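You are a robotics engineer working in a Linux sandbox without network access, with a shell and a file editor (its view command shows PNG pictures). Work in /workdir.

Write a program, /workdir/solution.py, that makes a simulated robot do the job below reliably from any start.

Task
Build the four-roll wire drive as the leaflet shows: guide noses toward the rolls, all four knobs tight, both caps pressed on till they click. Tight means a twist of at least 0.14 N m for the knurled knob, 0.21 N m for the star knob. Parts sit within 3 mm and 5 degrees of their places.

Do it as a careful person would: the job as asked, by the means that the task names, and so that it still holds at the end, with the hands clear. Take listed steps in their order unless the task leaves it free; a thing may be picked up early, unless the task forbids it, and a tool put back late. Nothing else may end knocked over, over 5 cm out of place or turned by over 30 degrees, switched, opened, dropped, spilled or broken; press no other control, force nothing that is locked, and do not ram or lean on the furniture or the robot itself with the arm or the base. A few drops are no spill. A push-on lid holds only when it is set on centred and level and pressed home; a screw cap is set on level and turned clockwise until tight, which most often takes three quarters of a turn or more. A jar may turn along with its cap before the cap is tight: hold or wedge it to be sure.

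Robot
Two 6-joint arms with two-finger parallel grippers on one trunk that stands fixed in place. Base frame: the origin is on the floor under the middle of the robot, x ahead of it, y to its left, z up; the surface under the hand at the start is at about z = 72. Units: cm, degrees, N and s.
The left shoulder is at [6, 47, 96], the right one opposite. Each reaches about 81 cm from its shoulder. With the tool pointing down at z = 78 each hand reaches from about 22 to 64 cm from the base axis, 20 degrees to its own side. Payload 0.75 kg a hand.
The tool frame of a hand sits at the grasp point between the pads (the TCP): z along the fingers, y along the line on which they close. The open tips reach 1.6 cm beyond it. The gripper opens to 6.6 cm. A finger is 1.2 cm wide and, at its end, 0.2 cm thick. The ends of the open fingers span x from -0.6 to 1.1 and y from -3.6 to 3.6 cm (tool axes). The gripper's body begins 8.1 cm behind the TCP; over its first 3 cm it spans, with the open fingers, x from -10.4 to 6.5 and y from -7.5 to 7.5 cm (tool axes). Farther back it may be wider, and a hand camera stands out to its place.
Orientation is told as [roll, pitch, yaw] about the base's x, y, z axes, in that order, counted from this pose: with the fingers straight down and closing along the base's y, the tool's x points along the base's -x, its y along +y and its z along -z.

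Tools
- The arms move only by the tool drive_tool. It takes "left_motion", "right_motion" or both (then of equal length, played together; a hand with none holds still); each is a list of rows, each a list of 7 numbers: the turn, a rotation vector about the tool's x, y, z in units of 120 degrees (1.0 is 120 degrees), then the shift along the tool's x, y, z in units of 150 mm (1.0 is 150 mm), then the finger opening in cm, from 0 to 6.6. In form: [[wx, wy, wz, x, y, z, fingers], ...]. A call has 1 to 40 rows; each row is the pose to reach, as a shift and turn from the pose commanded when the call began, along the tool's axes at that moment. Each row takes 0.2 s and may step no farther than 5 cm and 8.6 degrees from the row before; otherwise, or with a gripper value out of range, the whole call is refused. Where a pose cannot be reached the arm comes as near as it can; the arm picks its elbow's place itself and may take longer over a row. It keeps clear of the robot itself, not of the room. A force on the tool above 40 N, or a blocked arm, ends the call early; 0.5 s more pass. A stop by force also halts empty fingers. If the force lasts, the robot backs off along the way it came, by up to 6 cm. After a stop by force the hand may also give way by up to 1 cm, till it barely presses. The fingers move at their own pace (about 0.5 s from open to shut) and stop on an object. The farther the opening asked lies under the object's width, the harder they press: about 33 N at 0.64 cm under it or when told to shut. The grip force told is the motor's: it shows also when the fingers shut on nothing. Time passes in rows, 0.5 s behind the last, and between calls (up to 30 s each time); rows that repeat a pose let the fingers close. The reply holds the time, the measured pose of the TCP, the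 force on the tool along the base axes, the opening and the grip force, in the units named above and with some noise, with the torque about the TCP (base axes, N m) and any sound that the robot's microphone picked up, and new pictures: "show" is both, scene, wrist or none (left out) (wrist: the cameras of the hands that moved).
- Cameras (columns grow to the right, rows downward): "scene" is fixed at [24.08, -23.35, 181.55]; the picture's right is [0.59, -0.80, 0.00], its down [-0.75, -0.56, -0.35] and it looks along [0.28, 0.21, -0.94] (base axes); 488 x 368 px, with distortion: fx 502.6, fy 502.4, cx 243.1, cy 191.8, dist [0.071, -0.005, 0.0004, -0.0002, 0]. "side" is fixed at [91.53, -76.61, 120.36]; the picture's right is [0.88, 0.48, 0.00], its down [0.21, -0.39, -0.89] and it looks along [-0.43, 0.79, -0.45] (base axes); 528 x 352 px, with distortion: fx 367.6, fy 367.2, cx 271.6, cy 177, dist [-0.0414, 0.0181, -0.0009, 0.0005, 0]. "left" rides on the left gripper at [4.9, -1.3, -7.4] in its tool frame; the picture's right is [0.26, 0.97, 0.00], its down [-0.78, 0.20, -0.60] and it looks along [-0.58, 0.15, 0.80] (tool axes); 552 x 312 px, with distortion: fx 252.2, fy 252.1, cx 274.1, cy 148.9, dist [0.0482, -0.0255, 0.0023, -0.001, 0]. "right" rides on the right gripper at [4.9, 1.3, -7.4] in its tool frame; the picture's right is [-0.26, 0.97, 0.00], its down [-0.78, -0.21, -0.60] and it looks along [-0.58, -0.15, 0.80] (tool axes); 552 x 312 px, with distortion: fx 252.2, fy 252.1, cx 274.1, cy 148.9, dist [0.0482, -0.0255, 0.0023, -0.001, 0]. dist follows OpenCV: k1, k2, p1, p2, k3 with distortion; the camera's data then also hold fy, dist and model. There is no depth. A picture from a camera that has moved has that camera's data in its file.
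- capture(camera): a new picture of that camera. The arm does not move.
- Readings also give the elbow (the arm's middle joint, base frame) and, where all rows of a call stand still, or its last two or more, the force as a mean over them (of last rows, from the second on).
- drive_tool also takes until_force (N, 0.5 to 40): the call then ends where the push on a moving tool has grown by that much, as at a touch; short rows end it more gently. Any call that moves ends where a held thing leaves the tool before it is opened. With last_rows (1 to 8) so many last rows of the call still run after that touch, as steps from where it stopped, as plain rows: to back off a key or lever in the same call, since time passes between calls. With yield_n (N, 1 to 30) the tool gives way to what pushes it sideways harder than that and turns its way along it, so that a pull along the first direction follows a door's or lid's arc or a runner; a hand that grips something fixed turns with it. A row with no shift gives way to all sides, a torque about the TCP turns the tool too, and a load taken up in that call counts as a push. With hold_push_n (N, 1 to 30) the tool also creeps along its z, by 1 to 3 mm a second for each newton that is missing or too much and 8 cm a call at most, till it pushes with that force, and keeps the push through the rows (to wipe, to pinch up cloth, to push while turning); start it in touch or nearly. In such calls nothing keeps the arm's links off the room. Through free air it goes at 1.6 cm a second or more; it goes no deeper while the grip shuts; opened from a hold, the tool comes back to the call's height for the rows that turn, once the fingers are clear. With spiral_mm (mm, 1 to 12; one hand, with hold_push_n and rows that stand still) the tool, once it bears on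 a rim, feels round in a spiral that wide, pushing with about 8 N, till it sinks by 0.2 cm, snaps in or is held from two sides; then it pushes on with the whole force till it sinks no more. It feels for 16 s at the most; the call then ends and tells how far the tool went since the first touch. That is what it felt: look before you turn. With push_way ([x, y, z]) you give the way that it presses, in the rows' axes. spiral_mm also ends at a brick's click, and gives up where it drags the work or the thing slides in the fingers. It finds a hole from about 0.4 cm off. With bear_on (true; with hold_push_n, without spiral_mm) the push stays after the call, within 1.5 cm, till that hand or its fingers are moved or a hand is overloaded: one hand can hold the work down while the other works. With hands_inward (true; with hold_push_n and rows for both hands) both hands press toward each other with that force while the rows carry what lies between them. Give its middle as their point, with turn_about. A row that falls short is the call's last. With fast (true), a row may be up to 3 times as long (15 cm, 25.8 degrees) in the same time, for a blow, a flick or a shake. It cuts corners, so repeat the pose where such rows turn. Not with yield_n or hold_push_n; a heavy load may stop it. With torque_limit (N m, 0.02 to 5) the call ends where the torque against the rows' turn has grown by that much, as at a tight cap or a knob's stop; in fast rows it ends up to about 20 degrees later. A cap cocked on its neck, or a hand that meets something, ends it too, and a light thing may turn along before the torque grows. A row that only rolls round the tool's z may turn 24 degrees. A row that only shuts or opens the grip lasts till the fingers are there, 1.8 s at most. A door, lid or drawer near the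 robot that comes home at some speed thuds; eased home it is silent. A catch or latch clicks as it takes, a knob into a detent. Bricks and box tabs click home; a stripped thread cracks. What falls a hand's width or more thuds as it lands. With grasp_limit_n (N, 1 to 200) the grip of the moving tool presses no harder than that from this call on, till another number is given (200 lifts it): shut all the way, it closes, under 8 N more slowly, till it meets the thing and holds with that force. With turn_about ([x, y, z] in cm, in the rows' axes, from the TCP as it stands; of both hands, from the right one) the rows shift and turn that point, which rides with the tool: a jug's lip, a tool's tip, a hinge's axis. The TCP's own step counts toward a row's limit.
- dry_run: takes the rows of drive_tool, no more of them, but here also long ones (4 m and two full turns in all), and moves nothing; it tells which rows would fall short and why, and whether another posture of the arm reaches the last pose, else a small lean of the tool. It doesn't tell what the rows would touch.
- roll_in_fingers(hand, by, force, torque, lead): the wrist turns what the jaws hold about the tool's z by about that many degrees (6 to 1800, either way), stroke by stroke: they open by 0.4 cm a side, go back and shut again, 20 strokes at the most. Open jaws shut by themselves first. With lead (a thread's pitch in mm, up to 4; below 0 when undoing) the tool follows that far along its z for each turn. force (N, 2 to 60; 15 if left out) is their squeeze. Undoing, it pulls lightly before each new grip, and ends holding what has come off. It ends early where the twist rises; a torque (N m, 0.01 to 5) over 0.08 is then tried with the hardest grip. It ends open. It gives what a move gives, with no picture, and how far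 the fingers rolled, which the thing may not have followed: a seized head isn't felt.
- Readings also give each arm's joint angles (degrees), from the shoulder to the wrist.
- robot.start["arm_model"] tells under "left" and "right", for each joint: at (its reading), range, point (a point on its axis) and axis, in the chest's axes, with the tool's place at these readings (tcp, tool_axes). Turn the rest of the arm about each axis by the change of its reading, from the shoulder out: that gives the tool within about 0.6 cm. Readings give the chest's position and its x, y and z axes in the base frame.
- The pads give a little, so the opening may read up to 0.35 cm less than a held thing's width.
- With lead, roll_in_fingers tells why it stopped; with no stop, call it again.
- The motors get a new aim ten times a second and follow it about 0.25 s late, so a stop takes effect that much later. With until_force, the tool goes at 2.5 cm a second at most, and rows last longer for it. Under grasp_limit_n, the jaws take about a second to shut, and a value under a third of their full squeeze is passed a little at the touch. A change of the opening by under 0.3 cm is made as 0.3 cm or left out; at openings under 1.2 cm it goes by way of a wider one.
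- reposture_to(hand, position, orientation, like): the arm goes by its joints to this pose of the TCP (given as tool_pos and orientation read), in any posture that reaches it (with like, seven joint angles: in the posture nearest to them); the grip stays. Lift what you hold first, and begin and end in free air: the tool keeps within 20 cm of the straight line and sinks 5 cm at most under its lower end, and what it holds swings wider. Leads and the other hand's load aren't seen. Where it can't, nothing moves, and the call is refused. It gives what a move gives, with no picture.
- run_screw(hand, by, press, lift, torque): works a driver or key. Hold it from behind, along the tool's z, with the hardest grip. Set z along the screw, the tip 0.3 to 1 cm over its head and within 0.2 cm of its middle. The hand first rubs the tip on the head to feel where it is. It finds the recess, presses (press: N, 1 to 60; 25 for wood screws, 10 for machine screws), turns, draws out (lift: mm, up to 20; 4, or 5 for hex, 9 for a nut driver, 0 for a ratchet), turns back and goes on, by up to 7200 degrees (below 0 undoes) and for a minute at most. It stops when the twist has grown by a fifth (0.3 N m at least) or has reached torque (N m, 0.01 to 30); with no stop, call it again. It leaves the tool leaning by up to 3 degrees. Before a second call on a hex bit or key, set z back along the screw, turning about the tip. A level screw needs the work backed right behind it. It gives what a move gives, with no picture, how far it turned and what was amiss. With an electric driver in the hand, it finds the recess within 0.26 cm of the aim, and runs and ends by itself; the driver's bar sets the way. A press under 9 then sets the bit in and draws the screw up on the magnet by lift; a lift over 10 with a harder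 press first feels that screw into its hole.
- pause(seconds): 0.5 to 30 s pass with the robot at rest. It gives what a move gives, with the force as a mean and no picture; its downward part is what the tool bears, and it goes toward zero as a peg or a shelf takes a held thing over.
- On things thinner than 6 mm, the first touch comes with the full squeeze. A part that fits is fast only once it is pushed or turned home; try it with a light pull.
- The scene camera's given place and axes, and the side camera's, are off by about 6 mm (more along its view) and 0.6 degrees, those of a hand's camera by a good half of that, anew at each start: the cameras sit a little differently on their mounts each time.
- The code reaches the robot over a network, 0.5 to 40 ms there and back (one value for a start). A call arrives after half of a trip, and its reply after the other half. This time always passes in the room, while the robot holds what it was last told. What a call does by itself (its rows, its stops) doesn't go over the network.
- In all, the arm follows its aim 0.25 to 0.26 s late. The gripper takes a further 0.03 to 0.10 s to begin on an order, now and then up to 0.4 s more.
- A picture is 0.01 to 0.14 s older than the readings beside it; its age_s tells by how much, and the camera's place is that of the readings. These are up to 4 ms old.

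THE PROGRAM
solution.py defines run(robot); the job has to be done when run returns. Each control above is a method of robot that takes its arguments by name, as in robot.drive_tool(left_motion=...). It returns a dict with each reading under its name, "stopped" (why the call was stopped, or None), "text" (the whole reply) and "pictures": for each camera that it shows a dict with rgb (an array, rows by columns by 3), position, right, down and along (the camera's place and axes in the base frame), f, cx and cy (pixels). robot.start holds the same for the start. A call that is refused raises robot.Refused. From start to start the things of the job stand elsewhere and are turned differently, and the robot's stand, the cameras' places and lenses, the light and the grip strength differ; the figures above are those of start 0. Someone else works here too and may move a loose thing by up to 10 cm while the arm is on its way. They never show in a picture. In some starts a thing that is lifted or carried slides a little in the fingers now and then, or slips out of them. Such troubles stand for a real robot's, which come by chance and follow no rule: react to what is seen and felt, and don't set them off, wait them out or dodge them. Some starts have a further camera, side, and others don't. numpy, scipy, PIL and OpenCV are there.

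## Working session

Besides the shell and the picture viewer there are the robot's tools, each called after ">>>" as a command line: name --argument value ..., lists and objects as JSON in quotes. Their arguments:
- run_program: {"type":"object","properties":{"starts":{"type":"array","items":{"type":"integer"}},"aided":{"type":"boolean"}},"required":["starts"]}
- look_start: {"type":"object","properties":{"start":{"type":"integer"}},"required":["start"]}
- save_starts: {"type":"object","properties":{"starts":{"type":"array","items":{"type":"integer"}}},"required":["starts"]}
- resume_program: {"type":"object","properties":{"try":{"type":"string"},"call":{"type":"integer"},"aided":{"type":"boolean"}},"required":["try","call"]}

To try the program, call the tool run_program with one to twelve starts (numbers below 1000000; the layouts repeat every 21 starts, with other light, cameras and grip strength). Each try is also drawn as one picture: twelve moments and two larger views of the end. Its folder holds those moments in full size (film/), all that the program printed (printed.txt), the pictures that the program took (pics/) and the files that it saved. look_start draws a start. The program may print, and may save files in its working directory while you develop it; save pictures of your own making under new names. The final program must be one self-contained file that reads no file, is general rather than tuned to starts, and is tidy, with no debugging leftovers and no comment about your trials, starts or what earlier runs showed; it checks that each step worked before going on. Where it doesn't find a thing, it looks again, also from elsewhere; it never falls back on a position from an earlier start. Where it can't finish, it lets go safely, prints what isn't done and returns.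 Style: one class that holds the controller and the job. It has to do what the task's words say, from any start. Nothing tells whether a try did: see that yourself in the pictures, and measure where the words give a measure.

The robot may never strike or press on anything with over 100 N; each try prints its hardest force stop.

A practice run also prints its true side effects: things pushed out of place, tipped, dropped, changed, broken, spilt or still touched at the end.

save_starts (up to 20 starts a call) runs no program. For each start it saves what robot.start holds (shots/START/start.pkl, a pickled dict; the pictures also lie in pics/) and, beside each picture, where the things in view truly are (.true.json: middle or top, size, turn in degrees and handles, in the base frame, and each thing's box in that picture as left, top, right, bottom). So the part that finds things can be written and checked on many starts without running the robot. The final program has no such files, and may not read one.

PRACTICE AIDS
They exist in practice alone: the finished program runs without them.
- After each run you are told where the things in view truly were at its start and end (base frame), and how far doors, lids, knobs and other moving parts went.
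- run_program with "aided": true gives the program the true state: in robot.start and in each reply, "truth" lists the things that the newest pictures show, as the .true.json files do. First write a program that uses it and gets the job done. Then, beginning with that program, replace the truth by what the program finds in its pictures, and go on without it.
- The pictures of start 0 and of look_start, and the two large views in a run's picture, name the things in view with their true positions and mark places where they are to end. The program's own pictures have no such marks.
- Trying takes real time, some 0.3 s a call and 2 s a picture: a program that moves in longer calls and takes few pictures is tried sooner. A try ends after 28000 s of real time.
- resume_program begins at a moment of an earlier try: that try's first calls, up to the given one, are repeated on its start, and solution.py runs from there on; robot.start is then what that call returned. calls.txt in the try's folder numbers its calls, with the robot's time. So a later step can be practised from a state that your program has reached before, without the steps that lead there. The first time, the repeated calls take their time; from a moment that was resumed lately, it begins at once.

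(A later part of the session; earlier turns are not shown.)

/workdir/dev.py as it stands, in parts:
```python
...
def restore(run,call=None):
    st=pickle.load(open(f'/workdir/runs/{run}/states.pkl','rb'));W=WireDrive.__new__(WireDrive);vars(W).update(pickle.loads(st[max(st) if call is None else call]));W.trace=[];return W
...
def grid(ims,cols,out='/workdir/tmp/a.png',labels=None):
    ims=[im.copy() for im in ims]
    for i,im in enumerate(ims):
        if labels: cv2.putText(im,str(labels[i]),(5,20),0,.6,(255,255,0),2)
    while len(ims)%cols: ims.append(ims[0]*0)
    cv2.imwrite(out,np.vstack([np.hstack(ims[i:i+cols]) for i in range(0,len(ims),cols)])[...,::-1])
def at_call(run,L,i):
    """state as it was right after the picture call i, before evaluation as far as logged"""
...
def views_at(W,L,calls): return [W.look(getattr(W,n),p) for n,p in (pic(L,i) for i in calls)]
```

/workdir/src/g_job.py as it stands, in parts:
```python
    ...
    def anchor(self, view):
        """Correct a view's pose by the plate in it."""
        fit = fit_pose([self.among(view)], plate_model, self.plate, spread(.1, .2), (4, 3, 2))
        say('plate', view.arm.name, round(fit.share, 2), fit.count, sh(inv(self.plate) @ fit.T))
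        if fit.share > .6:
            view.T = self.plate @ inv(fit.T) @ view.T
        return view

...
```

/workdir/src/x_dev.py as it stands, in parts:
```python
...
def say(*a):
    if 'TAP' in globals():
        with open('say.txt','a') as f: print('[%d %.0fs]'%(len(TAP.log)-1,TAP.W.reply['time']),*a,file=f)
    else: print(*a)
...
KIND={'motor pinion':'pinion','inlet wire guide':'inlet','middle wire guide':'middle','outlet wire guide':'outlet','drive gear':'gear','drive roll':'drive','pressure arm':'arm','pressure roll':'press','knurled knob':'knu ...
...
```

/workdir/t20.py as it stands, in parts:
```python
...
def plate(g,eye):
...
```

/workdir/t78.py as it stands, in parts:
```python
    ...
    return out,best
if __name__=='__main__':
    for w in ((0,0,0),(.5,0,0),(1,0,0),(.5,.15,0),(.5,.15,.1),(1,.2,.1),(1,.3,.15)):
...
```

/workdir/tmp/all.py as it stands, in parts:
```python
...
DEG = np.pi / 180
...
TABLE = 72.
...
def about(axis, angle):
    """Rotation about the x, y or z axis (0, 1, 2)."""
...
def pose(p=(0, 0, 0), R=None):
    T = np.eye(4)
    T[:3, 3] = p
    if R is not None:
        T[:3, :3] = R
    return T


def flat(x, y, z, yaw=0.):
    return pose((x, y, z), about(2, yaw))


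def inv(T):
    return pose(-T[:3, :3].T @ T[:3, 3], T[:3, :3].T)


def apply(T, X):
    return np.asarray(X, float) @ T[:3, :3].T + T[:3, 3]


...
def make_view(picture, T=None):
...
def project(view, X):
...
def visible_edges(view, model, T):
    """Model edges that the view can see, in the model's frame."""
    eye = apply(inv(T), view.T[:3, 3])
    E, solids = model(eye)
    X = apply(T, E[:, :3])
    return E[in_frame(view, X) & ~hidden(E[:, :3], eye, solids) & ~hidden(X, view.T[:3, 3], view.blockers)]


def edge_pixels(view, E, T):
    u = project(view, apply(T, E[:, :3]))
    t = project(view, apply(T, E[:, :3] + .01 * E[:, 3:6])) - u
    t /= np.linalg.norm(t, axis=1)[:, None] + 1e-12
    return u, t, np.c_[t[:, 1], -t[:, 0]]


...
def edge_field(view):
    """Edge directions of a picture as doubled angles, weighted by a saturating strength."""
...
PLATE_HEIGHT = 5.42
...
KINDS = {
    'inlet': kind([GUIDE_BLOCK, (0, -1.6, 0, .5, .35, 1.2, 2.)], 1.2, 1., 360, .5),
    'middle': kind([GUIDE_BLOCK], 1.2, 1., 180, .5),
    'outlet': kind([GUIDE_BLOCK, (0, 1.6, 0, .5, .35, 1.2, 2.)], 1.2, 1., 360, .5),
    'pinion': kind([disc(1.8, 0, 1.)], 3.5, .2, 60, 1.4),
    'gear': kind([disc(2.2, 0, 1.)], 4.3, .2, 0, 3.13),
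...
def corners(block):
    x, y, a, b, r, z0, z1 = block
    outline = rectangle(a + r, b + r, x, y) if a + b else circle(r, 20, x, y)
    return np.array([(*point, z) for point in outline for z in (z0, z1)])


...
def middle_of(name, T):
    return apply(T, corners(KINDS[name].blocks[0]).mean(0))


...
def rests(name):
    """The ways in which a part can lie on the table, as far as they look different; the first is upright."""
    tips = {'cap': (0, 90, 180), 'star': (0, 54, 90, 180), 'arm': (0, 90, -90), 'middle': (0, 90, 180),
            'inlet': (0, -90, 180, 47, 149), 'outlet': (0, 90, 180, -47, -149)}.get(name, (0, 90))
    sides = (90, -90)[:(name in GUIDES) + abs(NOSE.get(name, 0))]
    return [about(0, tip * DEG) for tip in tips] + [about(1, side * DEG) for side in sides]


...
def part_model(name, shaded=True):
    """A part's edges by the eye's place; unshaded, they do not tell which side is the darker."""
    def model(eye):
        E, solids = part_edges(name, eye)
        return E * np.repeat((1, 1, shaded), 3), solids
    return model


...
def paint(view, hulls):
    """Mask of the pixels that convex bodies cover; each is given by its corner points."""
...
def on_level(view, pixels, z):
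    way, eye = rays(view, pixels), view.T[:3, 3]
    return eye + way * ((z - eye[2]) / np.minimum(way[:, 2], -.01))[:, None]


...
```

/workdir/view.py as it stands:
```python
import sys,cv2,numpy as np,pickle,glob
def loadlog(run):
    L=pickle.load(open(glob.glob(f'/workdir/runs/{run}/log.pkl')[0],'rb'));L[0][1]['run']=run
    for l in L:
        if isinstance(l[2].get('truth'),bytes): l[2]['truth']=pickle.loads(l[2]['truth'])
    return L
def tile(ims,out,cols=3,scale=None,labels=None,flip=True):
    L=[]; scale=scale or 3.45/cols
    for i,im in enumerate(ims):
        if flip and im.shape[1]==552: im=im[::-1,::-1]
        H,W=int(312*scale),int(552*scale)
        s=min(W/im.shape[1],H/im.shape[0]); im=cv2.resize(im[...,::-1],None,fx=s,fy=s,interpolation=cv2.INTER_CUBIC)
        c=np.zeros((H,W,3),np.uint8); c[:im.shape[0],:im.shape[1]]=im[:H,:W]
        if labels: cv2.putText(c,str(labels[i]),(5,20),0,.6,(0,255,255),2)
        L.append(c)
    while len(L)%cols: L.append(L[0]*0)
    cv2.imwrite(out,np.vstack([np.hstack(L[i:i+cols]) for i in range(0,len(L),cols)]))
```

```bash
cd /workdir && for s in 0 2 3 7 8 9 10 11 12 15 21 22; do echo "== $s"; grep -E "STAGE|FALL|SETBACK" runs/028_start$s/say.txt | cut -c1-200; tail -3 runs/028_start$s/printed.txt | cut -c1-200; done; cat dev.py
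```

```text
== 0
[16 61s] STAGE 0
[33 113s] FALL inlet 18 33 False change 0.02 [49.93  5.22 78.42] []
[97 338s] SETBACK inlet it is nowhere to be seen
== mark 99 end t 340.1
== 2
[16 60s] STAGE 0
[36 120s] FALL inlet 18 36 False change 0.17 [55.88  5.05 78.42] []
[67 221s] FALL middle 43 67 False change 0.89 [48.15 -3.36 78.42] [([48.0, -3.0, 78.8], 0)]
[100 313s] FALL outlet 74 100 False change 0.78 [47.74 -7.53 78.42] [([47.9, -6.8, 78.8], 0)]
[117 365s] FALL pinion 107 117 False change 0.04 [49.36 -4.48 78.42] []
[132 412s] FALL pinion 120 132 False change 0.02 [47.48 -3.31 78.42] []
[147 457s] FALL pinion 135 147 False change 0.78 [54.30 -6.25 78.42] [([53.9, -6.8, 78.4], 13)]
[165 516s] FALL gear 154 165 False change 0.25 [52.83  5.04 78.42] []
[184 580s] FALL gear 172 184 False change 1.20 [57.38 -1.45 78.42] [([57.1, -1.3, 78.0], 0)]
[201 638s] FALL drive 191 201 False change 1.11 [47.58  3.75 78.42] [([47.2, 3.9, 78.1], 0)]
== mark 206 end t 660.9
== 3
[16 60s] STAGE 10
[263 679s] SETBACK knurl it is not seen between the fingers
[266 684s] SETBACK knurl it is not where it was seen
[316 812s] FALL arm 291 316 False change 0.70 [59.08  7.53 78.42] [([59.1, 5.7, 78.6], 90)]
[340 891s] SETBACK arm it is not where it was seen
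[369 968s] FALL star 344 369 False change 0.86 [48.40 -3.26 78.42] [([48.4, -4.6, 78.5], 0)]
[390 1036s] SETBACK star it is not where it was seen
[405 1072s] FALL press 394 405 False change 0.92 [54.68  7.88 78.42] [([55.1, 7.8, 80.5], 11)]
[437 1161s] FALL press 412 437 False change 0.01 [63.50 15.77 78.42] []
[455 1217s] FALL press 440 455 False change 0.80 [48.40 -3.26 78.42] [([50.8, -1.6, 79.2], 36)]
[487 1305s] FALL cap 462 487 False change 0.44 [48.34  4.48 78.42] []
[504 1363s] FALL cap 494 504 False change 0.48 [55.12  1.47 78.42] [([55.2, 0.8, 78.4], 86)]
knurled knob: it is not seen between the fingers
knurled knob: it is not where it was seen
== mark 509 end t 1387.7
== 7
[16 59s] STAGE 12
[378 917s] FALL star 353 378 False change 1.13 [55.18 -0.53 78.42] [([54.4, -1.9, 80.6], 57)]
[396 979s] FALL star 385 396 False change 0.05 [55.16 -1.22 78.42] [([54.4, -1.9, 80.6], 57)]
[461 1182s] FALL star 400 461 False change 1.11 [55.07  2.04 78.42] [([54.6, -2.3, 80.0], 62)]
[479 1244s] FALL press 468 479 False change 0.62 [ 53.71 -11.35  78.42] [([55.3, -11.0, 79.5], 125)]
[497 1307s] FALL press 486 497 False change 0.71 [ 53.55 -11.19  78.42] [([55.6, -11.2, 79.5], 119)]
[514 1366s] FALL cap 504 514 False change 0.86 [58.46 -7.23 78.42] [([58.3, -8.2, 79.2], 0)]
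[531 1420s] FALL cap 521 531 False change 0.09 [55.21  0.84 78.42] []
[565 1533s] FALL cap 535 565 False change 0.70 [55.02 -6.60 78.42] [([58.3, -8.2, 79.2], 0)]
== mark 570 end t 1559.2
== 8
[16 60s] STAGE 6
[215 623s] FALL drive 203 215 False change 0.99 [48.43  4.40 78.42] [([47.8, 3.6, 78.1], 180)]
[233 688s] FALL drive 222 233 False change 1.06 [57.51  2.37 78.42] [([57.0, 1.9, 78.1], 0)]
[252 748s] FALL knurl 240 252 False change 0.65 [51.14  7.11 78.42] []
[270 809s] FALL knurl 259 270 False change 0.78 [60.81 -2.81 78.42] [([61.3, -3.3, 78.2], 0)]
[287 870s] FALL arm 277 287 False change 0.84 [ 64.78 -10.51  78.42] [([61.6, -10.9, 79.0], 0)]
[304 929s] FALL arm 294 304 False change 0.82 [61.89 -4.94 78.42] [([58.9, -6.8, 79.0], 0)]
[322 1001s] FALL star 311 322 False change 0.08 [58.58 -9.91 78.42] []
[388 1208s] FALL star 326 388 False change 2.02 [64.33 -5.75 78.42] []
== mark 393 end t 1236.2
== 9
[16 60s] STAGE 0
[38 126s] FALL inlet 18 38 False change 0.03 [ 61.79 -15.19  78.42] []
[102 344s] SETBACK inlet it is nowhere to be seen
== mark 104 end t 345.9
== 10
[16 60s] STAGE 0
[35 118s] FALL inlet 18 35 False change 0.20 [52.84  6.22 78.42] []
[68 215s] FALL middle 42 68 False change 0.67 [49.58 -1.05 78.42] [([50.4, -1.2, 78.8], 0)]
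[98 309s] FALL outlet 75 98 False change 0.71 [49.56 -8.52 78.42] [([50.5, -8.4, 78.8], 0)]
[115 365s] FALL pinion 105 115 False change 0.85 [48.53 -2.68 78.42] [([48.4, -3.2, 78.0], 180)]
[132 420s] FALL gear 122 132 False change 1.36 [58.60  1.71 78.42] [([59.4, 1.4, 79.7], 90)]
[150 484s] FALL gear 139 150 False change 1.33 [63.70  1.75 78.42] []
[169 548s] FALL drive 157 169 False change 0.79 [62.24  6.13 78.42] []
== mark 174 end t 577.1
== 11
[16 60s] STAGE 0
[34 115s] FALL inlet 18 34 True change 0.75 [50.34  4.24 78.42] [([49.4, 3.3, 78.1], 90)]
[64 208s] FALL middle 41 64 False change 0.66 [52.60 -5.99 78.42] [([52.9, -6.4, 78.5], 69)]
[96 299s] FALL outlet 71 96 False change 0.02 [48.34 -7.09 78.42] []
[105 350s] SETBACK outlet it is not seen between the fingers
[118 390s] SETBACK outlet it slipped out of the fingers
[124 409s] SETBACK pinion it is not seen between the fingers
[130 430s] SETBACK pinion it is not where it was seen
[144 466s] FALL gear 134 144 False change 0.02 [49.54  6.73 78.42] []
[159 514s] FALL gear 147 159 False change 1.36 [57.26  2.13 78.42] [([56.4, 1.6, 78.3], 9)]
[176 581s] FALL gear 166 176 False change 1.53 [54.72 -2.01 78.42] [([54.0, -2.7, 78.5], 14), ([56.4, 1.6, 78.3], 9)]
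[193 644s] FALL drive 183 193 False change 1.23 [55.17  1.34 78.42] [([53.4, 1.4, 78.5], 13)]
[212 717s] FALL drive 200 212 False change 0.02 [53.55 -1.90 78.42] [([53.4, 1.4, 78.5], 13)]
[228 773s] FALL drive 215 228 False change 0.86 [59.01  6.54 78.42] []
[246 834s] FALL knurl 235 246 False change 0.87 [56.84  4.66 78.42] [([56.8, 4.7, 78.2], 0)]
== mark 251 end t 860.8
== 12
[16 60s] STAGE 2
[118 352s] FALL outlet 91 118 False change 0.71 [ 51.38 -11.15  78.42] [([52.2, -11.9, 78.8], 180)]
[135 410s] FALL pinion 125 135 False change 0.69 [48.07 -0.20 78.42] [([48.1, -0.8, 78.0], 0)]
[152 465s] FALL gear 142 152 False change 1.16 [57.62 -4.12 78.42] [([57.5, -4.4, 78.0], 180)]
[182 555s] FALL gear 159 182 False change 1.50 [49.36 -4.71 78.42] [([49.5, -5.0, 79.1], 32)]
[200 616s] FALL drive 189 200 False change 1.04 [48.02  4.75 78.42] [([48.0, 4.2, 78.1], 180)]
[217 676s] FALL drive 207 217 False change 0.80 [46.68  4.04 78.42] [([46.6, 3.7, 79.3], 0), ([48.0, 4.2, 78.1], 180)]
[235 735s] FALL knurl 224 235 False change 0.78 [51.69  4.78 78.42] [([51.6, 4.4, 78.2], 180)]
== mark 240 end t 759.5
== 15
[16 59s] STAGE 4
[156 463s] FALL gear 146 156 False change 0.04 [54.50 14.99 78.42] []
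[174 517s] FALL gear 162 174 True change 0.92 [53.94  7.95 78.42] [([53.7, 8.0, 79.7], 90)]
[191 574s] FALL gear 181 191 False change 0.98 [59.55 12.68 78.42] [([59.4, 12.9, 78.0], 0)]
[208 631s] FALL drive 198 208 False change 0.04 [54.53 13.38 78.42] []
[241 736s] FALL drive 229 241 False change 0.01 [60.27 14.48 78.42] []
[257 783s] FALL drive 244 257 False change 0.92 [57.62  9.33 78.42] []
[266 825s] SETBACK drive it is not seen between the fingers
[271 843s] SETBACK drive it is not where it was seen
[285 879s] FALL knurl 275 285 False change 0.02 [54.43 13.76 78.42] []
[328 1013s] FALL knurl 318 328 False change 0.01 [54.66  7.53 78.42] []
[392 1233s] SETBACK knurl it is nowhere to be seen
== mark 394 end t 1235.2
== 21
[16 61s] STAGE 0
[32 113s] FALL inlet 18 32 False change 0.03 [47.08  5.24 78.42] []
[83 294s] FALL inlet 35 83 False change 0.09 [54.31  5.44 78.42] []
[132 514s] SETBACK inlet the fingers did not get down beside it
[160 589s] FALL middle 136 160 False change 0.01 [61.27 -3.49 78.42] []
[212 766s] FALL middle 163 212 False change 0.37 [52.14  0.80 78.42] [([51.4, 0.8, 78.6], 90)]
[247 867s] FALL outlet 219 247 False change 0.29 [46.99 -6.68 78.42] []
[266 925s] FALL pinion 254 266 False change 1.43 [48.98 -3.55 78.42] [([49.1, -3.3, 78.8], 28)]
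[283 980s] FALL gear 273 283 False change 0.02 [49.86 -3.28 78.42] []
[298 1025s] FALL gear 286 298 False change 0.76 [49.12  2.23 78.42] [([49.6, 2.2, 78.0], 0)]
[316 1083s] FALL gear 305 316 False change 0.89 [56.81 -1.12 78.42] [([56.8, -0.8, 78.0], 0)]
[334 1147s] FALL drive 323 334 False change 0.71 [51.67  2.79 78.42] [([52.3, 3.3, 79.0], 11)]
[353 1208s] FALL drive 341 353 False change 0.78 [56.97 -1.43 78.42] [([57.5, -2.1, 79.1], 0)]
== mark 358 end t 1235.3
== 22
[16 60s] STAGE 8
[249 638s] SETBACK knurl it is not where it was seen
[264 679s] FALL knurl 253 264 False change 0.04 [54.44  3.13 78.42] []
[284 747s] FALL knurl 272 284 False change 0.07 [54.52  2.32 78.42] []
[318 862s] FALL knurl 287 318 False change 0.02 [54.15  3.45 78.42] []
[381 1086s] SETBACK knurl it is nowhere to be seen
== mark 383 end t 1087.9
import glob
open('/workdir/tmp/all.py','w').write(''.join(open(f).read() for f in sorted(glob.glob('/workdir/src/[a-x]_*.py'))))
exec(compile(open('/workdir/tmp/all.py').read(),'/workdir/tmp/all.py','exec'))
from view import *
def restore(run,call=None):
    st=pickle.load(open(f'/workdir/runs/{run}/states.pkl','rb'));W=WireDrive.__new__(WireDrive);vars(W).update(pickle.loads(st[max(st) if call is None else call]));W.trace=[];return W
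def getview(W,L,i,name=None):
    o=L[i][2];name=name or [k for k in o['pictures'] if k in('left','right')][0];a=getattr(W,name)
    j=i
    while name+'_width' not in L[j][2]: j-=1
    if 'rgb' not in o['pictures'][name]: o=dict(o,pictures={name:dict(o['pictures'][name],rgb=cv2.imread(f'/workdir/runs/{L[0][1]["run"]}/my/{i:03d}_{name}.png')[...,::-1])})
    a.width=L[j][2][name+'_width'];a.part=None;return W.look(a,o['pictures'][name])
def draw(v,items,s=3,crop=None):
    im=cv2.resize(v.rgb.astype(np.uint8),None,fx=s,fy=s,interpolation=cv2.INTER_CUBIC)
    for model,T,col in items:
        E=visible_edges(v,model,T)
        if not len(E): continue
        u,t,n=edge_pixels(v,E,T)
        for a,b in zip(u,t):
            a=(a+.5)*s-.5;cv2.line(im,tuple(((a-b*2)*16).astype(int).tolist()),tuple(((a+b*2)*16).astype(int).tolist()),col,1,cv2.LINE_AA,4)
    if crop is not None:
        c=(project(v,crop[0])*s).astype(int);r=crop[1];im=np.pad(im,((r,r),(r,r),(0,0)));c=np.clip(c,0,v.size*s).astype(int);im=im[c[1]:c[1]+2*r,c[0]:c[0]+2*r]
    return np.ascontiguousarray(im[::-1,::-1])
def grid(ims,cols,out='/workdir/tmp/a.png',labels=None):
    ims=[im.copy() for im in ims]
    for i,im in enumerate(ims):
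        if labels: cv2.putText(im,str(labels[i]),(5,20),0,.6,(255,255,0),2)
    while len(ims)%cols: ims.append(ims[0]*0)
    cv2.imwrite(out,np.vstack([np.hstack(ims[i:i+cols]) for i in range(0,len(ims),cols)])[...,::-1])
def at_call(run,L,i):
    """state as it was right after the picture call i, before evaluation as far as logged"""
    st=pickle.load(open(f'/workdir/runs/{run}/states.pkl','rb'));W=WireDrive.__new__(WireDrive);vars(W).update(pickle.loads(st[max(k for k in st if k<i)]));W.reply={}
    for a in W.arms:
        j=i
        while a.name+'_width' not in L[j][2]: j-=1
        a.q=inverse(a,read_pose(L[j][2],a.name));a.width=L[j][2][a.name+'_width']
        if a.part: a.part.T=W.tool(a)@a.held
    return W
def pic(L,i):
    o=L[i][2];name=[k for k in o['pictures'] if k in('left','right')][0];p=o['pictures'][name]
    return name,p if 'rgb' in p else dict(p,rgb=cv2.imread(f'/workdir/runs/{L[0][1]["run"]}/my/{i:03d}_{name}.png')[...,::-1])
def views_at(W,L,calls): return [W.look(getattr(W,n),p) for n,p in (pic(L,i) for i in calls)]
```

```bash
cd /workdir && cat > t90.py <<'E'
import cv2,numpy as np
from dev import grid
ims=[];lab=[]
for s,a,b in ((0,18,33),(9,18,38),(2,18,36),(22,287,318),(15,318,328),(10,18,35)):
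    for i in (a,b):
        ims.append(cv2.imread(f'runs/028_start{s}/my/{i:03d}_scene.png')[...,::-1]);lab.append(f'{s}:{i}')
grid(ims,4,labels=lab)
E
python t90.py; ls runs/028_start0; cat view.py | head -40
```

```text
calls.txt
film
film.png
log.pkl
my
pics
printed.txt
say.txt
solution.py
states.pkl
import sys,cv2,numpy as np,pickle,glob
def loadlog(run):
    L=pickle.load(open(glob.glob(f'/workdir/runs/{run}/log.pkl')[0],'rb'));L[0][1]['run']=run
    for l in L:
        if isinstance(l[2].get('truth'),bytes): l[2]['truth']=pickle.loads(l[2]['truth'])
    return L
def tile(ims,out,cols=3,scale=None,labels=None,flip=True):
    L=[]; scale=scale or 3.45/cols
    for i,im in enumerate(ims):
        if flip and im.shape[1]==552: im=im[::-1,::-1]
        H,W=int(312*scale),int(552*scale)
        s=min(W/im.shape[1],H/im.shape[0]); im=cv2.resize(im[...,::-1],None,fx=s,fy=s,interpolation=cv2.INTER_CUBIC)
        c=np.zeros((H,W,3),np.uint8); c[:im.shape[0],:im.shape[1]]=im[:H,:W]
        if labels: cv2.putText(c,str(labels[i]),(5,20),0,.6,(0,255,255),2)
        L.append(c)
    while len(L)%cols: L.append(L[0]*0)
    cv2.imwrite(out,np.vstack([np.hstack(L[i:i+cols]) for i in range(0,len(L),cols)]))
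```

View /workdir/tmp/a.png

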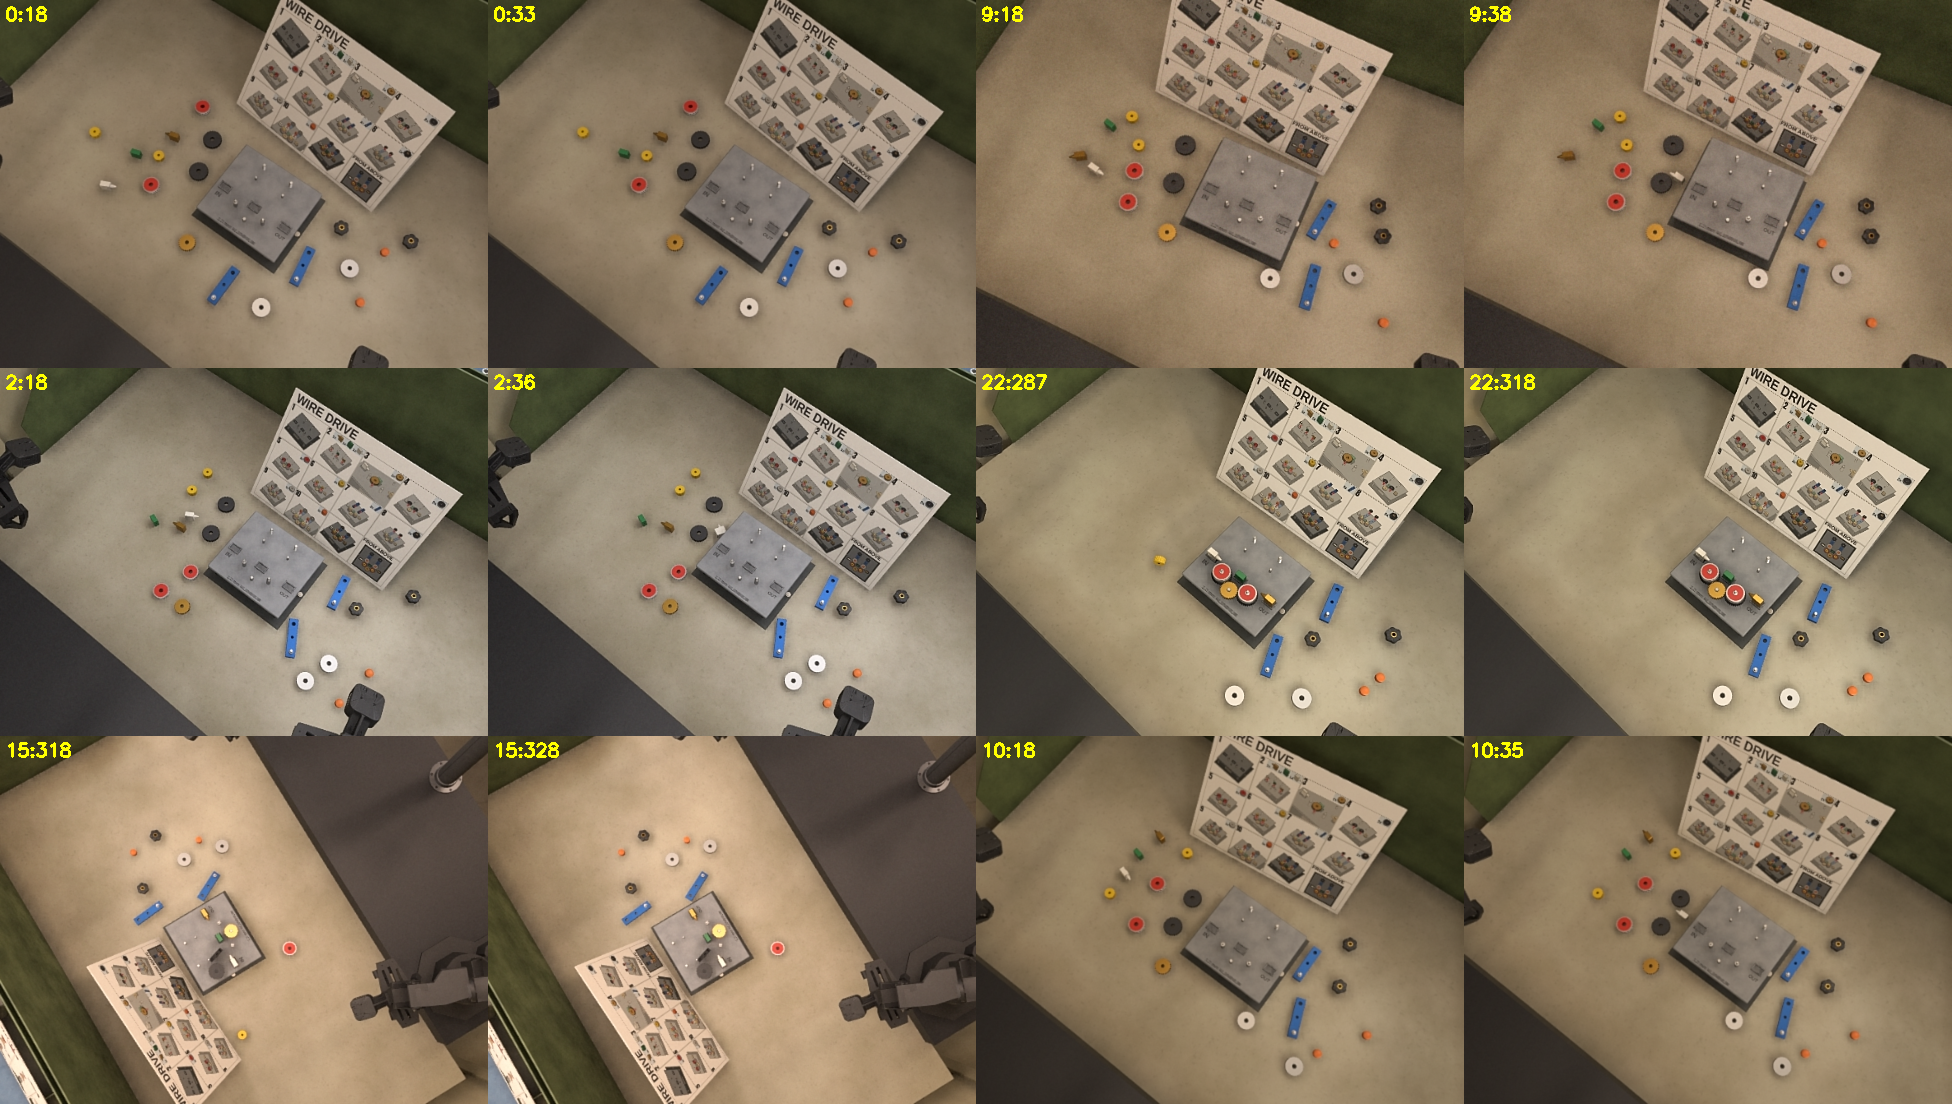

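```bash
cd /workdir && cat t86.py; python t86.py 2>&1 | tail -40
```

```text
import sys,glob,os,re
from dev import *
n=0
for d in sorted(glob.glob('runs/02[1-9]_*')+glob.glob('runs/0[3-9][0-9]_*')):
    run=os.path.basename(d)
    if not os.path.exists(d+'/say.txt') or 'left the tool' not in open(d+'/say.txt').read(): continue
    L=loadlog(run);W=restore(run)
    for i,(nm,k,o,s) in enumerate(L):
        if 'left the tool' in str(o.get('stopped')):
            side='left' if 'left hand' in o['stopped'] else 'right';h=s['held'][side=='right']
            if not h: continue
            j=i
            while L[j][3]['held'][side=='right']: j-=1
            p=np.array(o[side+'_tool_pos']);p0=np.array(L[j][2][side+'_tool_pos']);row=int(re.search(r'row (\d+)',o['stopped'])[1])
            later=[e[2]['truth'] for e in L[i+1:i+8] if e[2].get('truth')]
            where=[(t['centre'],t['tilt']) for t in later[-1] if KIND[t['name']]==h[0] and np.hypot(*(t['centre'][:2]-p[:2]))<14] if later else ''
            print(run,i,h[0],s['note'][:8],'calls',i-j,'row %d/%d'%(row,len(k[side+'_motion'])),'t %.1f'%(o['time']-L[j][2]['time']),'from',p0.round(),'at',p.round(),'plate dist %.1f'%distance(apply(inv(W.plate),(*p[:2],76)),PLATE_BLOCKS[0]),where)
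021_start11 1134 press over pre calls 1 row 6/40 t 2.3 from [ 41.00 -28.00  74.00] at [ 41.00 -28.00  81.00] plate dist 14.2 [([41.1, -27.1, 72.6], 0), ([53.7, -25.9, 72.6], 0)]
021_start2 126 pinion over pin calls 1 row 8/24 t 1.9 from [36.00  6.00 74.00] at [36.00  6.00 83.00] plate dist 11.0 [([27.0, 10.6, 72.5], 0)]
021_start4 885 cap over cap calls 1 row 9/23 t 2.1 from [ 58.00 -31.00  74.00] at [ 58.00 -31.00  84.00] plate dist 15.7 []
021_start4 931 cap over cap calls 1 row 8/19 t 1.9 from [39.00 -4.00 74.00] at [39.00 -4.00 85.00] plate dist 7.4 []
022_start14 258 arm insert a calls 31 row 3/7 t 103.7 from [ 61.00 -18.00  75.00] at [56.00 -2.00 85.00] plate dist -1.4 [([59.5, -0.9, 79.0], 0)]
022_start15 231 arm pick arm calls 1 row 7/26 t 2.0 from [37.00 -5.00 74.00] at [37.00 -5.00 84.00] plate dist 9.9 [([37.8, -7.8, 73.5], 0)]
022_start18 297 pinion pick pin calls 1 row 9/21 t 2.2 from [35.00  3.00 74.00] at [34.00  3.00 85.00] plate dist 11.8 [([34.8, 2.3, 72.5], 0)]
025_start8 135 pinion pick pin calls 1 row 6/6 t 1.7 from [37.00 12.00 74.00] at [37.00 11.00 81.00] plate dist 10.8 [([36.9, 11.0, 72.5], 0)]
026_start13 617 cap relay ca calls 1 row 19/22 t 4.4 from [40.00 -4.00 74.00] at [40.00 -4.00 79.00] plate dist 6.1 []
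027_start1 98 outlet over out calls 1 row 9/36 t 2.2 from [37.00 -8.00 74.00] at [37.00 -8.00 85.00] plate dist 10.3 [([37.9, -5.1, 72.6], 90)]
027_start1 143 outlet over out calls 1 row 15/24 t 4.0 from [31.00 -5.00 75.00] at [44.00 -7.00 85.00] plate dist 2.7 [([43.3, -13.2, 73.3], 0)]
027_start15 361 arm relay ar calls 1 row 6/23 t 1.6 from [ 46.00 -11.00  75.00] at [ 46.00 -11.00  82.00] plate dist 5.8 [([48.5, -9.7, 73.5], 0)]
027_start15 416 arm over arm calls 1 row 10/22 t 2.9 from [ 46.00 -11.00  75.00] at [ 46.00 -11.00  85.00] plate dist 6.1 [([44.7, -11.6, 73.5], 0)]
027_start15 794 press relay pr calls 1 row 20/23 t 4.5 from [ 39.00 -18.00  74.00] at [37.00 -8.00 79.00] plate dist 10.7 [([36.8, -7.4, 72.6], 0)]
027_start4 206 gear relay ge calls 2 row 1/3 t 6.3 from [50.00 14.00 74.00] at [37.00  0.00 75.00] plate dist 10.0 [([36.8, -0.3, 72.5], 0)]
027_start6 451 arm over arm calls 1 row 6/21 t 1.6 from [ 49.00 -23.00  75.00] at [ 49.00 -23.00  81.00] plate dist 8.4 [([52.8, -23.8, 73.5], 0)]
028_start11 118 outlet relay ou calls 1 row 31/40 t 6.5 from [37.00  5.00 73.00] at [36.00  6.00 85.00] plate dist 10.7 [([38.9, 1.8, 72.6], 90)]
```

```bash
cd /workdir && cat > t91.py <<'E'
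# collect the fall cases of run 028
import re,pickle,dev
from dev import *
dev.say=lambda *a:None
cases=[]
for s in (0,2,3,7,8,9,10,11,12,15,21,22):
    run=f'028_start{s}';L=loadlog(run);lines=open(f'runs/{run}/say.txt').read().split('\n')
    for n,l in enumerate(lines):
        m=re.search(r'FALL (\w+) (\d+) (\d+)',l)
        if not m: continue
        name,i0,i1=m[1],int(m[2]),int(m[3]);close=[]
        for l2 in lines[n+1:]:
            if 'CLOSE' in l2: close.append(int(l2[1:].split()[0]))
            elif 'STOPPED' not in l2 and 'HEARD' not in l2: break
        t0,t1=([t for t in L[i][2]['truth'] if KIND[t['name']]==name] for i in (i0,i1))
        for i in close: t1+=[t for t in L[i][2]['truth'] if KIND[t['name']]==name and not any(np.linalg.norm(np.subtract(t['centre'],u['centre']))<.3 for u in t1)]
        new=[t for t in t1 if not any(np.linalg.norm(np.subtract(t['centre'],u['centre']))<.5 for u in t0)]
        cases.append(dict(run=run,name=name,i0=i0,i1=i1,close=close,new=new))
        W=restore(run)
        print(len(cases)-1,s,name,len(close),[(apply(inv(W.plate),t['centre']).round(1).tolist(),t['tilt']) for t in new])
pickle.dump(cases,open('tmp/cases.pkl','wb'))
print(cases[3]['new'])
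E
python t91.py
```

```text
0 0 inlet 0 [([-2.6, 9.9, -4.4], 90)]
1 2 inlet 4 [([5.0, 14.0, -4.7], 90)]
2 2 middle 4 [([-6.1, 2.0, 1.4], 0)]
3 2 outlet 4 [([-6.2, -1.8, 1.4], 0)]
4 2 pinion 0 [([-12.1, 3.7, -4.9], 180)]
5 2 pinion 0 [([-26.1, 1.9, -4.9], 0)]
6 2 pinion 4 [([-0.2, -1.7, 1.0], 13)]
7 2 gear 4 [([0.5, 11.0, -4.5], 180)]
8 2 gear 4 [([3.0, 3.8, 0.6], 0)]
9 2 drive 4 [([-7.0, 8.9, 0.7], 0)]
10 3 arm 4 [([4.5, -0.2, 1.2], 90)]
11 3 star 4 [([-6.3, -10.5, 1.1], 0)]
12 3 press 4 [([0.5, 1.9, 3.1], 11)]
13 3 press 0 [([-18.4, -13.7, -4.8], 0)]
14 3 press 4 [([-3.8, -7.5, 1.8], 36)]
15 3 cap 4 []
16 3 cap 4 [([0.6, -5.1, 1.0], 86)]
17 7 star 4 [([0.9, 2.2, 3.2], 57)]
18 7 star 0 []
19 7 star 4 [([1.1, 1.8, 2.6], 62)]
20 7 press 4 [([1.8, -6.9, 2.1], 125)]
21 7 press 4 [([-125.7, -100.2, -75.4], 90)]
22 7 cap 4 [([4.8, -4.2, 1.8], 0)]
23 7 cap 0 []
24 7 cap 4 []
25 8 drive 4 [([-6.4, 7.6, 0.7], 180)]
26 8 drive 4 [([2.8, 5.9, 0.7], 0)]
27 8 knurl 4 [([-0.3, 12.6, -4.7], 0)]
28 8 knurl 4 [([7.1, 0.7, 0.8], 0)]
29 8 arm 4 [([7.4, -6.9, 1.6], 0)]
30 8 arm 4 [([4.7, -2.8, 1.6], 0)]
31 8 star 0 [([-2.0, -18.6, -4.4], 180)]
32 8 star 4 [([-23.8, -16.1, -4.4], 0)]
33 9 inlet 0 [([1.2, 14.1, -4.1], 180)]
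34 10 inlet 4 [([1.2, 14.7, -4.1], 180)]
35 10 middle 4 [([-3.3, 3.4, 1.4], 0)]
36 10 outlet 4 [([-3.2, -3.8, 1.4], 0)]
37 10 pinion 4 [([-5.3, 1.4, 0.6], 180)]
38 10 gear 4 [([5.7, 6.0, 2.3], 90)]
39 10 gear 4 []
40 10 drive 4 []
41 11 inlet 4 [([-5.0, 7.6, 0.7], 90)]
42 11 middle 4 [([-1.5, -2.1, 1.1], 69)]
43 11 outlet 0 [([-17.4, 9.4, -4.8], 90)]
44 11 gear 0 [([3.0, 22.2, -4.9], 0)]
45 11 gear 4 [([2.0, 5.9, 0.9], 9)]
46 11 gear 4 [([-0.4, 1.6, 1.1], 14)]
47 11 drive 4 [([-1.0, 5.7, 1.1], 13)]
48 11 drive 0 [([-3.6, 25.2, -4.8], 180)]
49 11 drive 4 [([6.1, 13.2, -4.6], 6)]
50 11 knurl 4 [([2.4, 9.0, 0.8], 0)]
51 12 outlet 4 [([-1.7, -7.5, 1.4], 180)]
52 12 pinion 4 [([-5.8, 3.6, 0.6], 0)]
53 12 gear 4 [([3.6, -0.0, 0.6], 180)]
54 12 gear 4 [([-4.4, -0.6, 1.7], 32)]
55 12 drive 4 [([-5.9, 8.6, 0.7], 180)]
56 12 drive 4 [([-7.3, 8.1, 1.9], 0)]
57 12 knurl 4 [([-2.3, 8.8, 0.8], 180)]
58 15 gear 0 [([-2.4, 25.5, -4.1], 156)]
59 15 gear 4 [([-0.8, 2.7, 2.3], 90)]
60 15 gear 4 [([4.9, 7.6, 0.6], 0)]
61 15 drive 0 [([-19.2, 9.2, -4.8], 180)]
62 15 drive 0 [([-19.0, 4.7, -4.8], 180)]
63 15 drive 4 [([-114.1, 35.3, -75.4], 90)]
64 15 knurl 0 [([-53.0, 24.0, -76.1], 90)]
65 15 knurl 0 [([-44.4, 11.6, -72.1], 0)]
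66 21 inlet 0 [([-9.0, 13.9, -4.8], 90)]
67 21 inlet 0 [([0.1, 12.9, -4.4], 69)]
68 21 middle 0 [([-13.1, -6.6, -4.8], 90)]
69 21 middle 4 [([-2.6, 5.5, 1.2], 90)]
70 21 outlet 4 [([-9.0, -1.3, -4.5], 102)]
71 21 pinion 4 [([-4.9, 1.4, 1.4], 28)]
72 21 gear 0 [([0.6, 16.1, -4.9], 0)]
73 21 gear 4 [([-4.4, 6.9, 0.6], 0)]
74 21 gear 4 [([2.8, 3.9, 0.6], 0)]
75 21 drive 4 [([-1.7, 8.0, 1.6], 11)]
76 21 drive 4 [([3.5, 2.6, 1.7], 0)]
77 22 knurl 0 [([-36.8, 15.9, -72.1], 0)]
78 22 knurl 0 [([-8.4, 18.2, -4.1], 90)]
79 22 knurl 0 [([-213.9, -118.9, -76.7], 0)]
[{'name': 'outlet wire guide', 'centre': [47.9, -6.8, 78.8], 'size': [3.5, 1.2, 2.6], 'yaw': -101.0, 'tilt': 0, 'foot_top_z': [77.5, 80.1]}]
```

```bash
cd /workdir && cat > st1.py <<'E'
def shift_scores(view, E, T, reach):
    """How many of the model's edges lie on picture edges, for each shift of the picture within the reach."""
    u, _, n = edge_pixels(view, E, T)
    field = np.pad(edge_field(view), ((reach, reach), (reach, reach), (0, 0)))
    w = 2 * reach + 1
    score = np.zeros((w, w), np.float32)
    for (x, y), (nx, ny) in zip(np.round(u).astype(int), n):
        score += field[y:y + w, x:x + w] @ np.float32([nx * nx - ny * ny, 2 * nx * ny])
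    return score / (len(u) + 10)


def any_poses(name, place):
    """Poses of a part with its middle at a place, turned every way that it may have come to lie."""
    shape = KINDS[name]
    if shape.period < 2:
        turns = [about(2, yaw) @ about(0, tip * DEG) for tip in range(0, 181 if name in ('cap', 'star') else 91, 15)
                 for yaw in np.linspace(0, 2 * np.pi, int(24 * np.sin(tip * DEG)) + 1, endpoint=False)]
    else:
        turns = [about(2, yaw * DEG) @ R for R in rests(name) for yaw in range(0, 360, 12)]
    return [pose(place - middle_of(name, pose(R=R)), R) for R in turns]


def search_space(views, name, guesses, span):
    """The guessed poses, which share their middle, each moved to where all views show most of its edges; best first."""
    middle, model, ranked = middle_of(name, guesses[0]), part_model(name, False), []
    moves = (np.indices((31,) * 3).reshape(3, -1).T / 15 - 1) * span
    reach = int(20 * span)
    shifts = [np.round(project(view, middle + moves) - project(view, middle)).clip(-reach, reach).astype(int) + reach
              for view in views]
    for T in guesses:
        total = sum(shift_scores(view, visible_edges(view, model, T), T, reach)[y, x]
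                    for view, (x, y) in zip(views, map(np.transpose, shifts)))
        ranked.append((total.max(), pose(moves[total.argmax()]) @ T))
    return sorted(ranked, key=lambda entry: -entry[0])


def changes(before, after, region):
    a, b = (np.log(cv2.GaussianBlur(view.rgb, (0, 0), 1) + 8) for view in (before, after))
    change = np.linalg.norm(b - a - np.median(b - a, (0, 1)), axis=2) * region
    change = cv2.GaussianBlur(change, (0, 0), 2)
    _, labels = cv2.connectedComponents(np.uint8(change > .4 * change.max()))
    blob = labels == labels.flat[change.argmax()]
    return change.max(), np.argwhere(blob).mean(0)[::-1]
E
cat > t92.py <<'E'
import re,pickle,dev,sys,time
from dev import *
dev.say=lambda *a:None
exec(open('st1.py').read())
cases=pickle.load(open('tmp/cases.pkl','rb'));Ls={}
def load(c):
    run=c['run'];L=Ls.get(run) or Ls.setdefault(run,loadlog(run));W=at_call(run,L,c['i1']+1)
    sv=[make_view(dict(L[i][2]['pictures']['scene'],rgb=cv2.imread(f'runs/{run}/my/{i:03d}_scene.png')[...,::-1])) for i in (c['i0'],c['i1'])]
    for v in sv: v.T=pose(W.plate[:3,3]-W.plate_guess[:3,3])@v.T
    views=[]
    for i in c['close']:
        W=at_call(run,L,i);views.append(W.anchor(views_at(W,L,[i])[0]))
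    return W,sv,views
if __name__=='__main__':
  for n,c in enumerate(cases):
    if not c['new']: continue
    t=c['new'][0];W,sv,views=load(dict(c,close=[]))
    m,px=changes(*sv,paint(sv[1],[apply(W.plate,corners((2,0,9.5,10.5,0,0,2)))]))
    p=on_level(sv[1],px,TABLE+PLATE_HEIGHT+1.2)[0]
    print(n,c['name'],'on' if t['centre'][2]>77 else '  ','%.2f'%m,p-t['centre'] if m>.12 else '')
E
python t92.py
```

```text
0 inlet    0.03 
1 inlet    0.21 [-2.96 -3.35  5.92]
2 middle on 1.13 [ 0.08 -0.42 -0.18]
3 outlet on 0.95 [ 0.05 -0.58 -0.18]
4 pinion    0.05 
5 pinion    0.03 
6 pinion on 0.93 [-0.03 -0.04  0.22]
7 gear    0.46 [-1.62 -0.32  5.72]
8 gear on 1.33 [-0.15 -0.41  0.62]
9 drive on 1.35 [ 0.40 -0.27  0.52]
10 arm on 0.77 [0.26 1.71 0.02]
11 star on 1.02 [0.31 1.37 0.12]
12 press on 1.15 [-0.07  0.72 -1.88]
13 press    0.02 
14 press on 0.94 [-0.79 -0.52 -0.58]
16 cap on 0.62 [0.09 0.66 0.22]
17 star on 1.37 [ 0.41  1.04 -1.98]
19 star on 1.25 [ 0.56  4.14 -1.38]
20 press on 0.79 [-0.99  0.28 -0.88]
21 press    0.92 [125.44  93.95  76.62]
22 cap on 1.16 [ 0.00  1.01 -0.58]
25 drive on 1.25 [0.23 0.62 0.52]
26 drive on 1.39 [0.37 0.53 0.52]
27 knurl    0.23 [-2.34 -2.07  5.92]
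28 knurl on 0.92 [-0.38  0.59  0.42]
29 arm on 1.06 [-0.72  0.65 -0.38]
30 arm on 0.98 [-0.26  0.78 -0.38]
31 star    0.12 
32 star    2.29 [33.55 14.44  5.62]
33 inlet    0.06 
34 inlet    0.06 
35 middle on 0.82 [-0.79  0.24 -0.18]
36 outlet on 0.81 [-0.84  0.02 -0.18]
37 pinion on 0.90 [-0.09  0.33  0.62]
38 gear on 1.67 [-0.34  0.46 -1.08]
41 inlet on 0.89 [0.59 0.82 0.52]
42 middle on 0.77 [0.01 0.47 0.12]
43 outlet    0.02 
44 gear    0.02 
45 gear on 1.61 [0.16 0.15 0.32]
46 gear on 1.75 [0.35 0.27 0.12]
47 drive on 1.48 [1.35 0.53 0.12]
48 drive    0.03 
49 drive    0.42 [-2.28 -2.69  5.82]
50 knurl on 0.98 [0.02 0.01 0.42]
51 outlet on 0.85 [-0.69  0.70 -0.18]
52 pinion on 0.79 [-0.12  0.28  0.62]
53 gear on 1.30 [-0.37  0.26  0.62]
54 gear on 1.67 [-0.11  0.51 -0.48]
55 drive on 1.25 [-0.13  0.45  0.52]
56 drive on 0.81 [ 0.70  0.51 -0.68]
57 knurl on 0.90 [-0.09  0.16  0.42]
58 gear    0.02 
59 gear on 1.08 [ 0.15  0.08 -1.08]
60 gear on 1.05 [0.03 0.10 0.62]
61 drive    0.06 
62 drive    0.02 
63 drive    1.12 [115.40 -31.83  76.62]
64 knurl    0.02 
65 knurl    0.02 
66 inlet    0.02 
67 inlet    0.02 
68 middle    0.02 
69 middle on 0.43 [ 0.41 -0.13  0.02]
70 outlet    0.37 [ 1.56 -0.45  5.72]
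71 pinion on 1.64 [ 0.06 -0.25 -0.18]
72 gear    0.03 
73 gear on 0.82 [-0.06 -0.23  0.62]
74 gear on 0.95 [-0.07 -0.22  0.62]
75 drive on 0.80 [-0.07 -0.47 -0.38]
76 drive on 0.91 [-0.32  0.04 -0.48]
77 knurl    0.06 
78 knurl    0.12 [  8.01 -11.01   5.32]
79 knurl    0.02 
```

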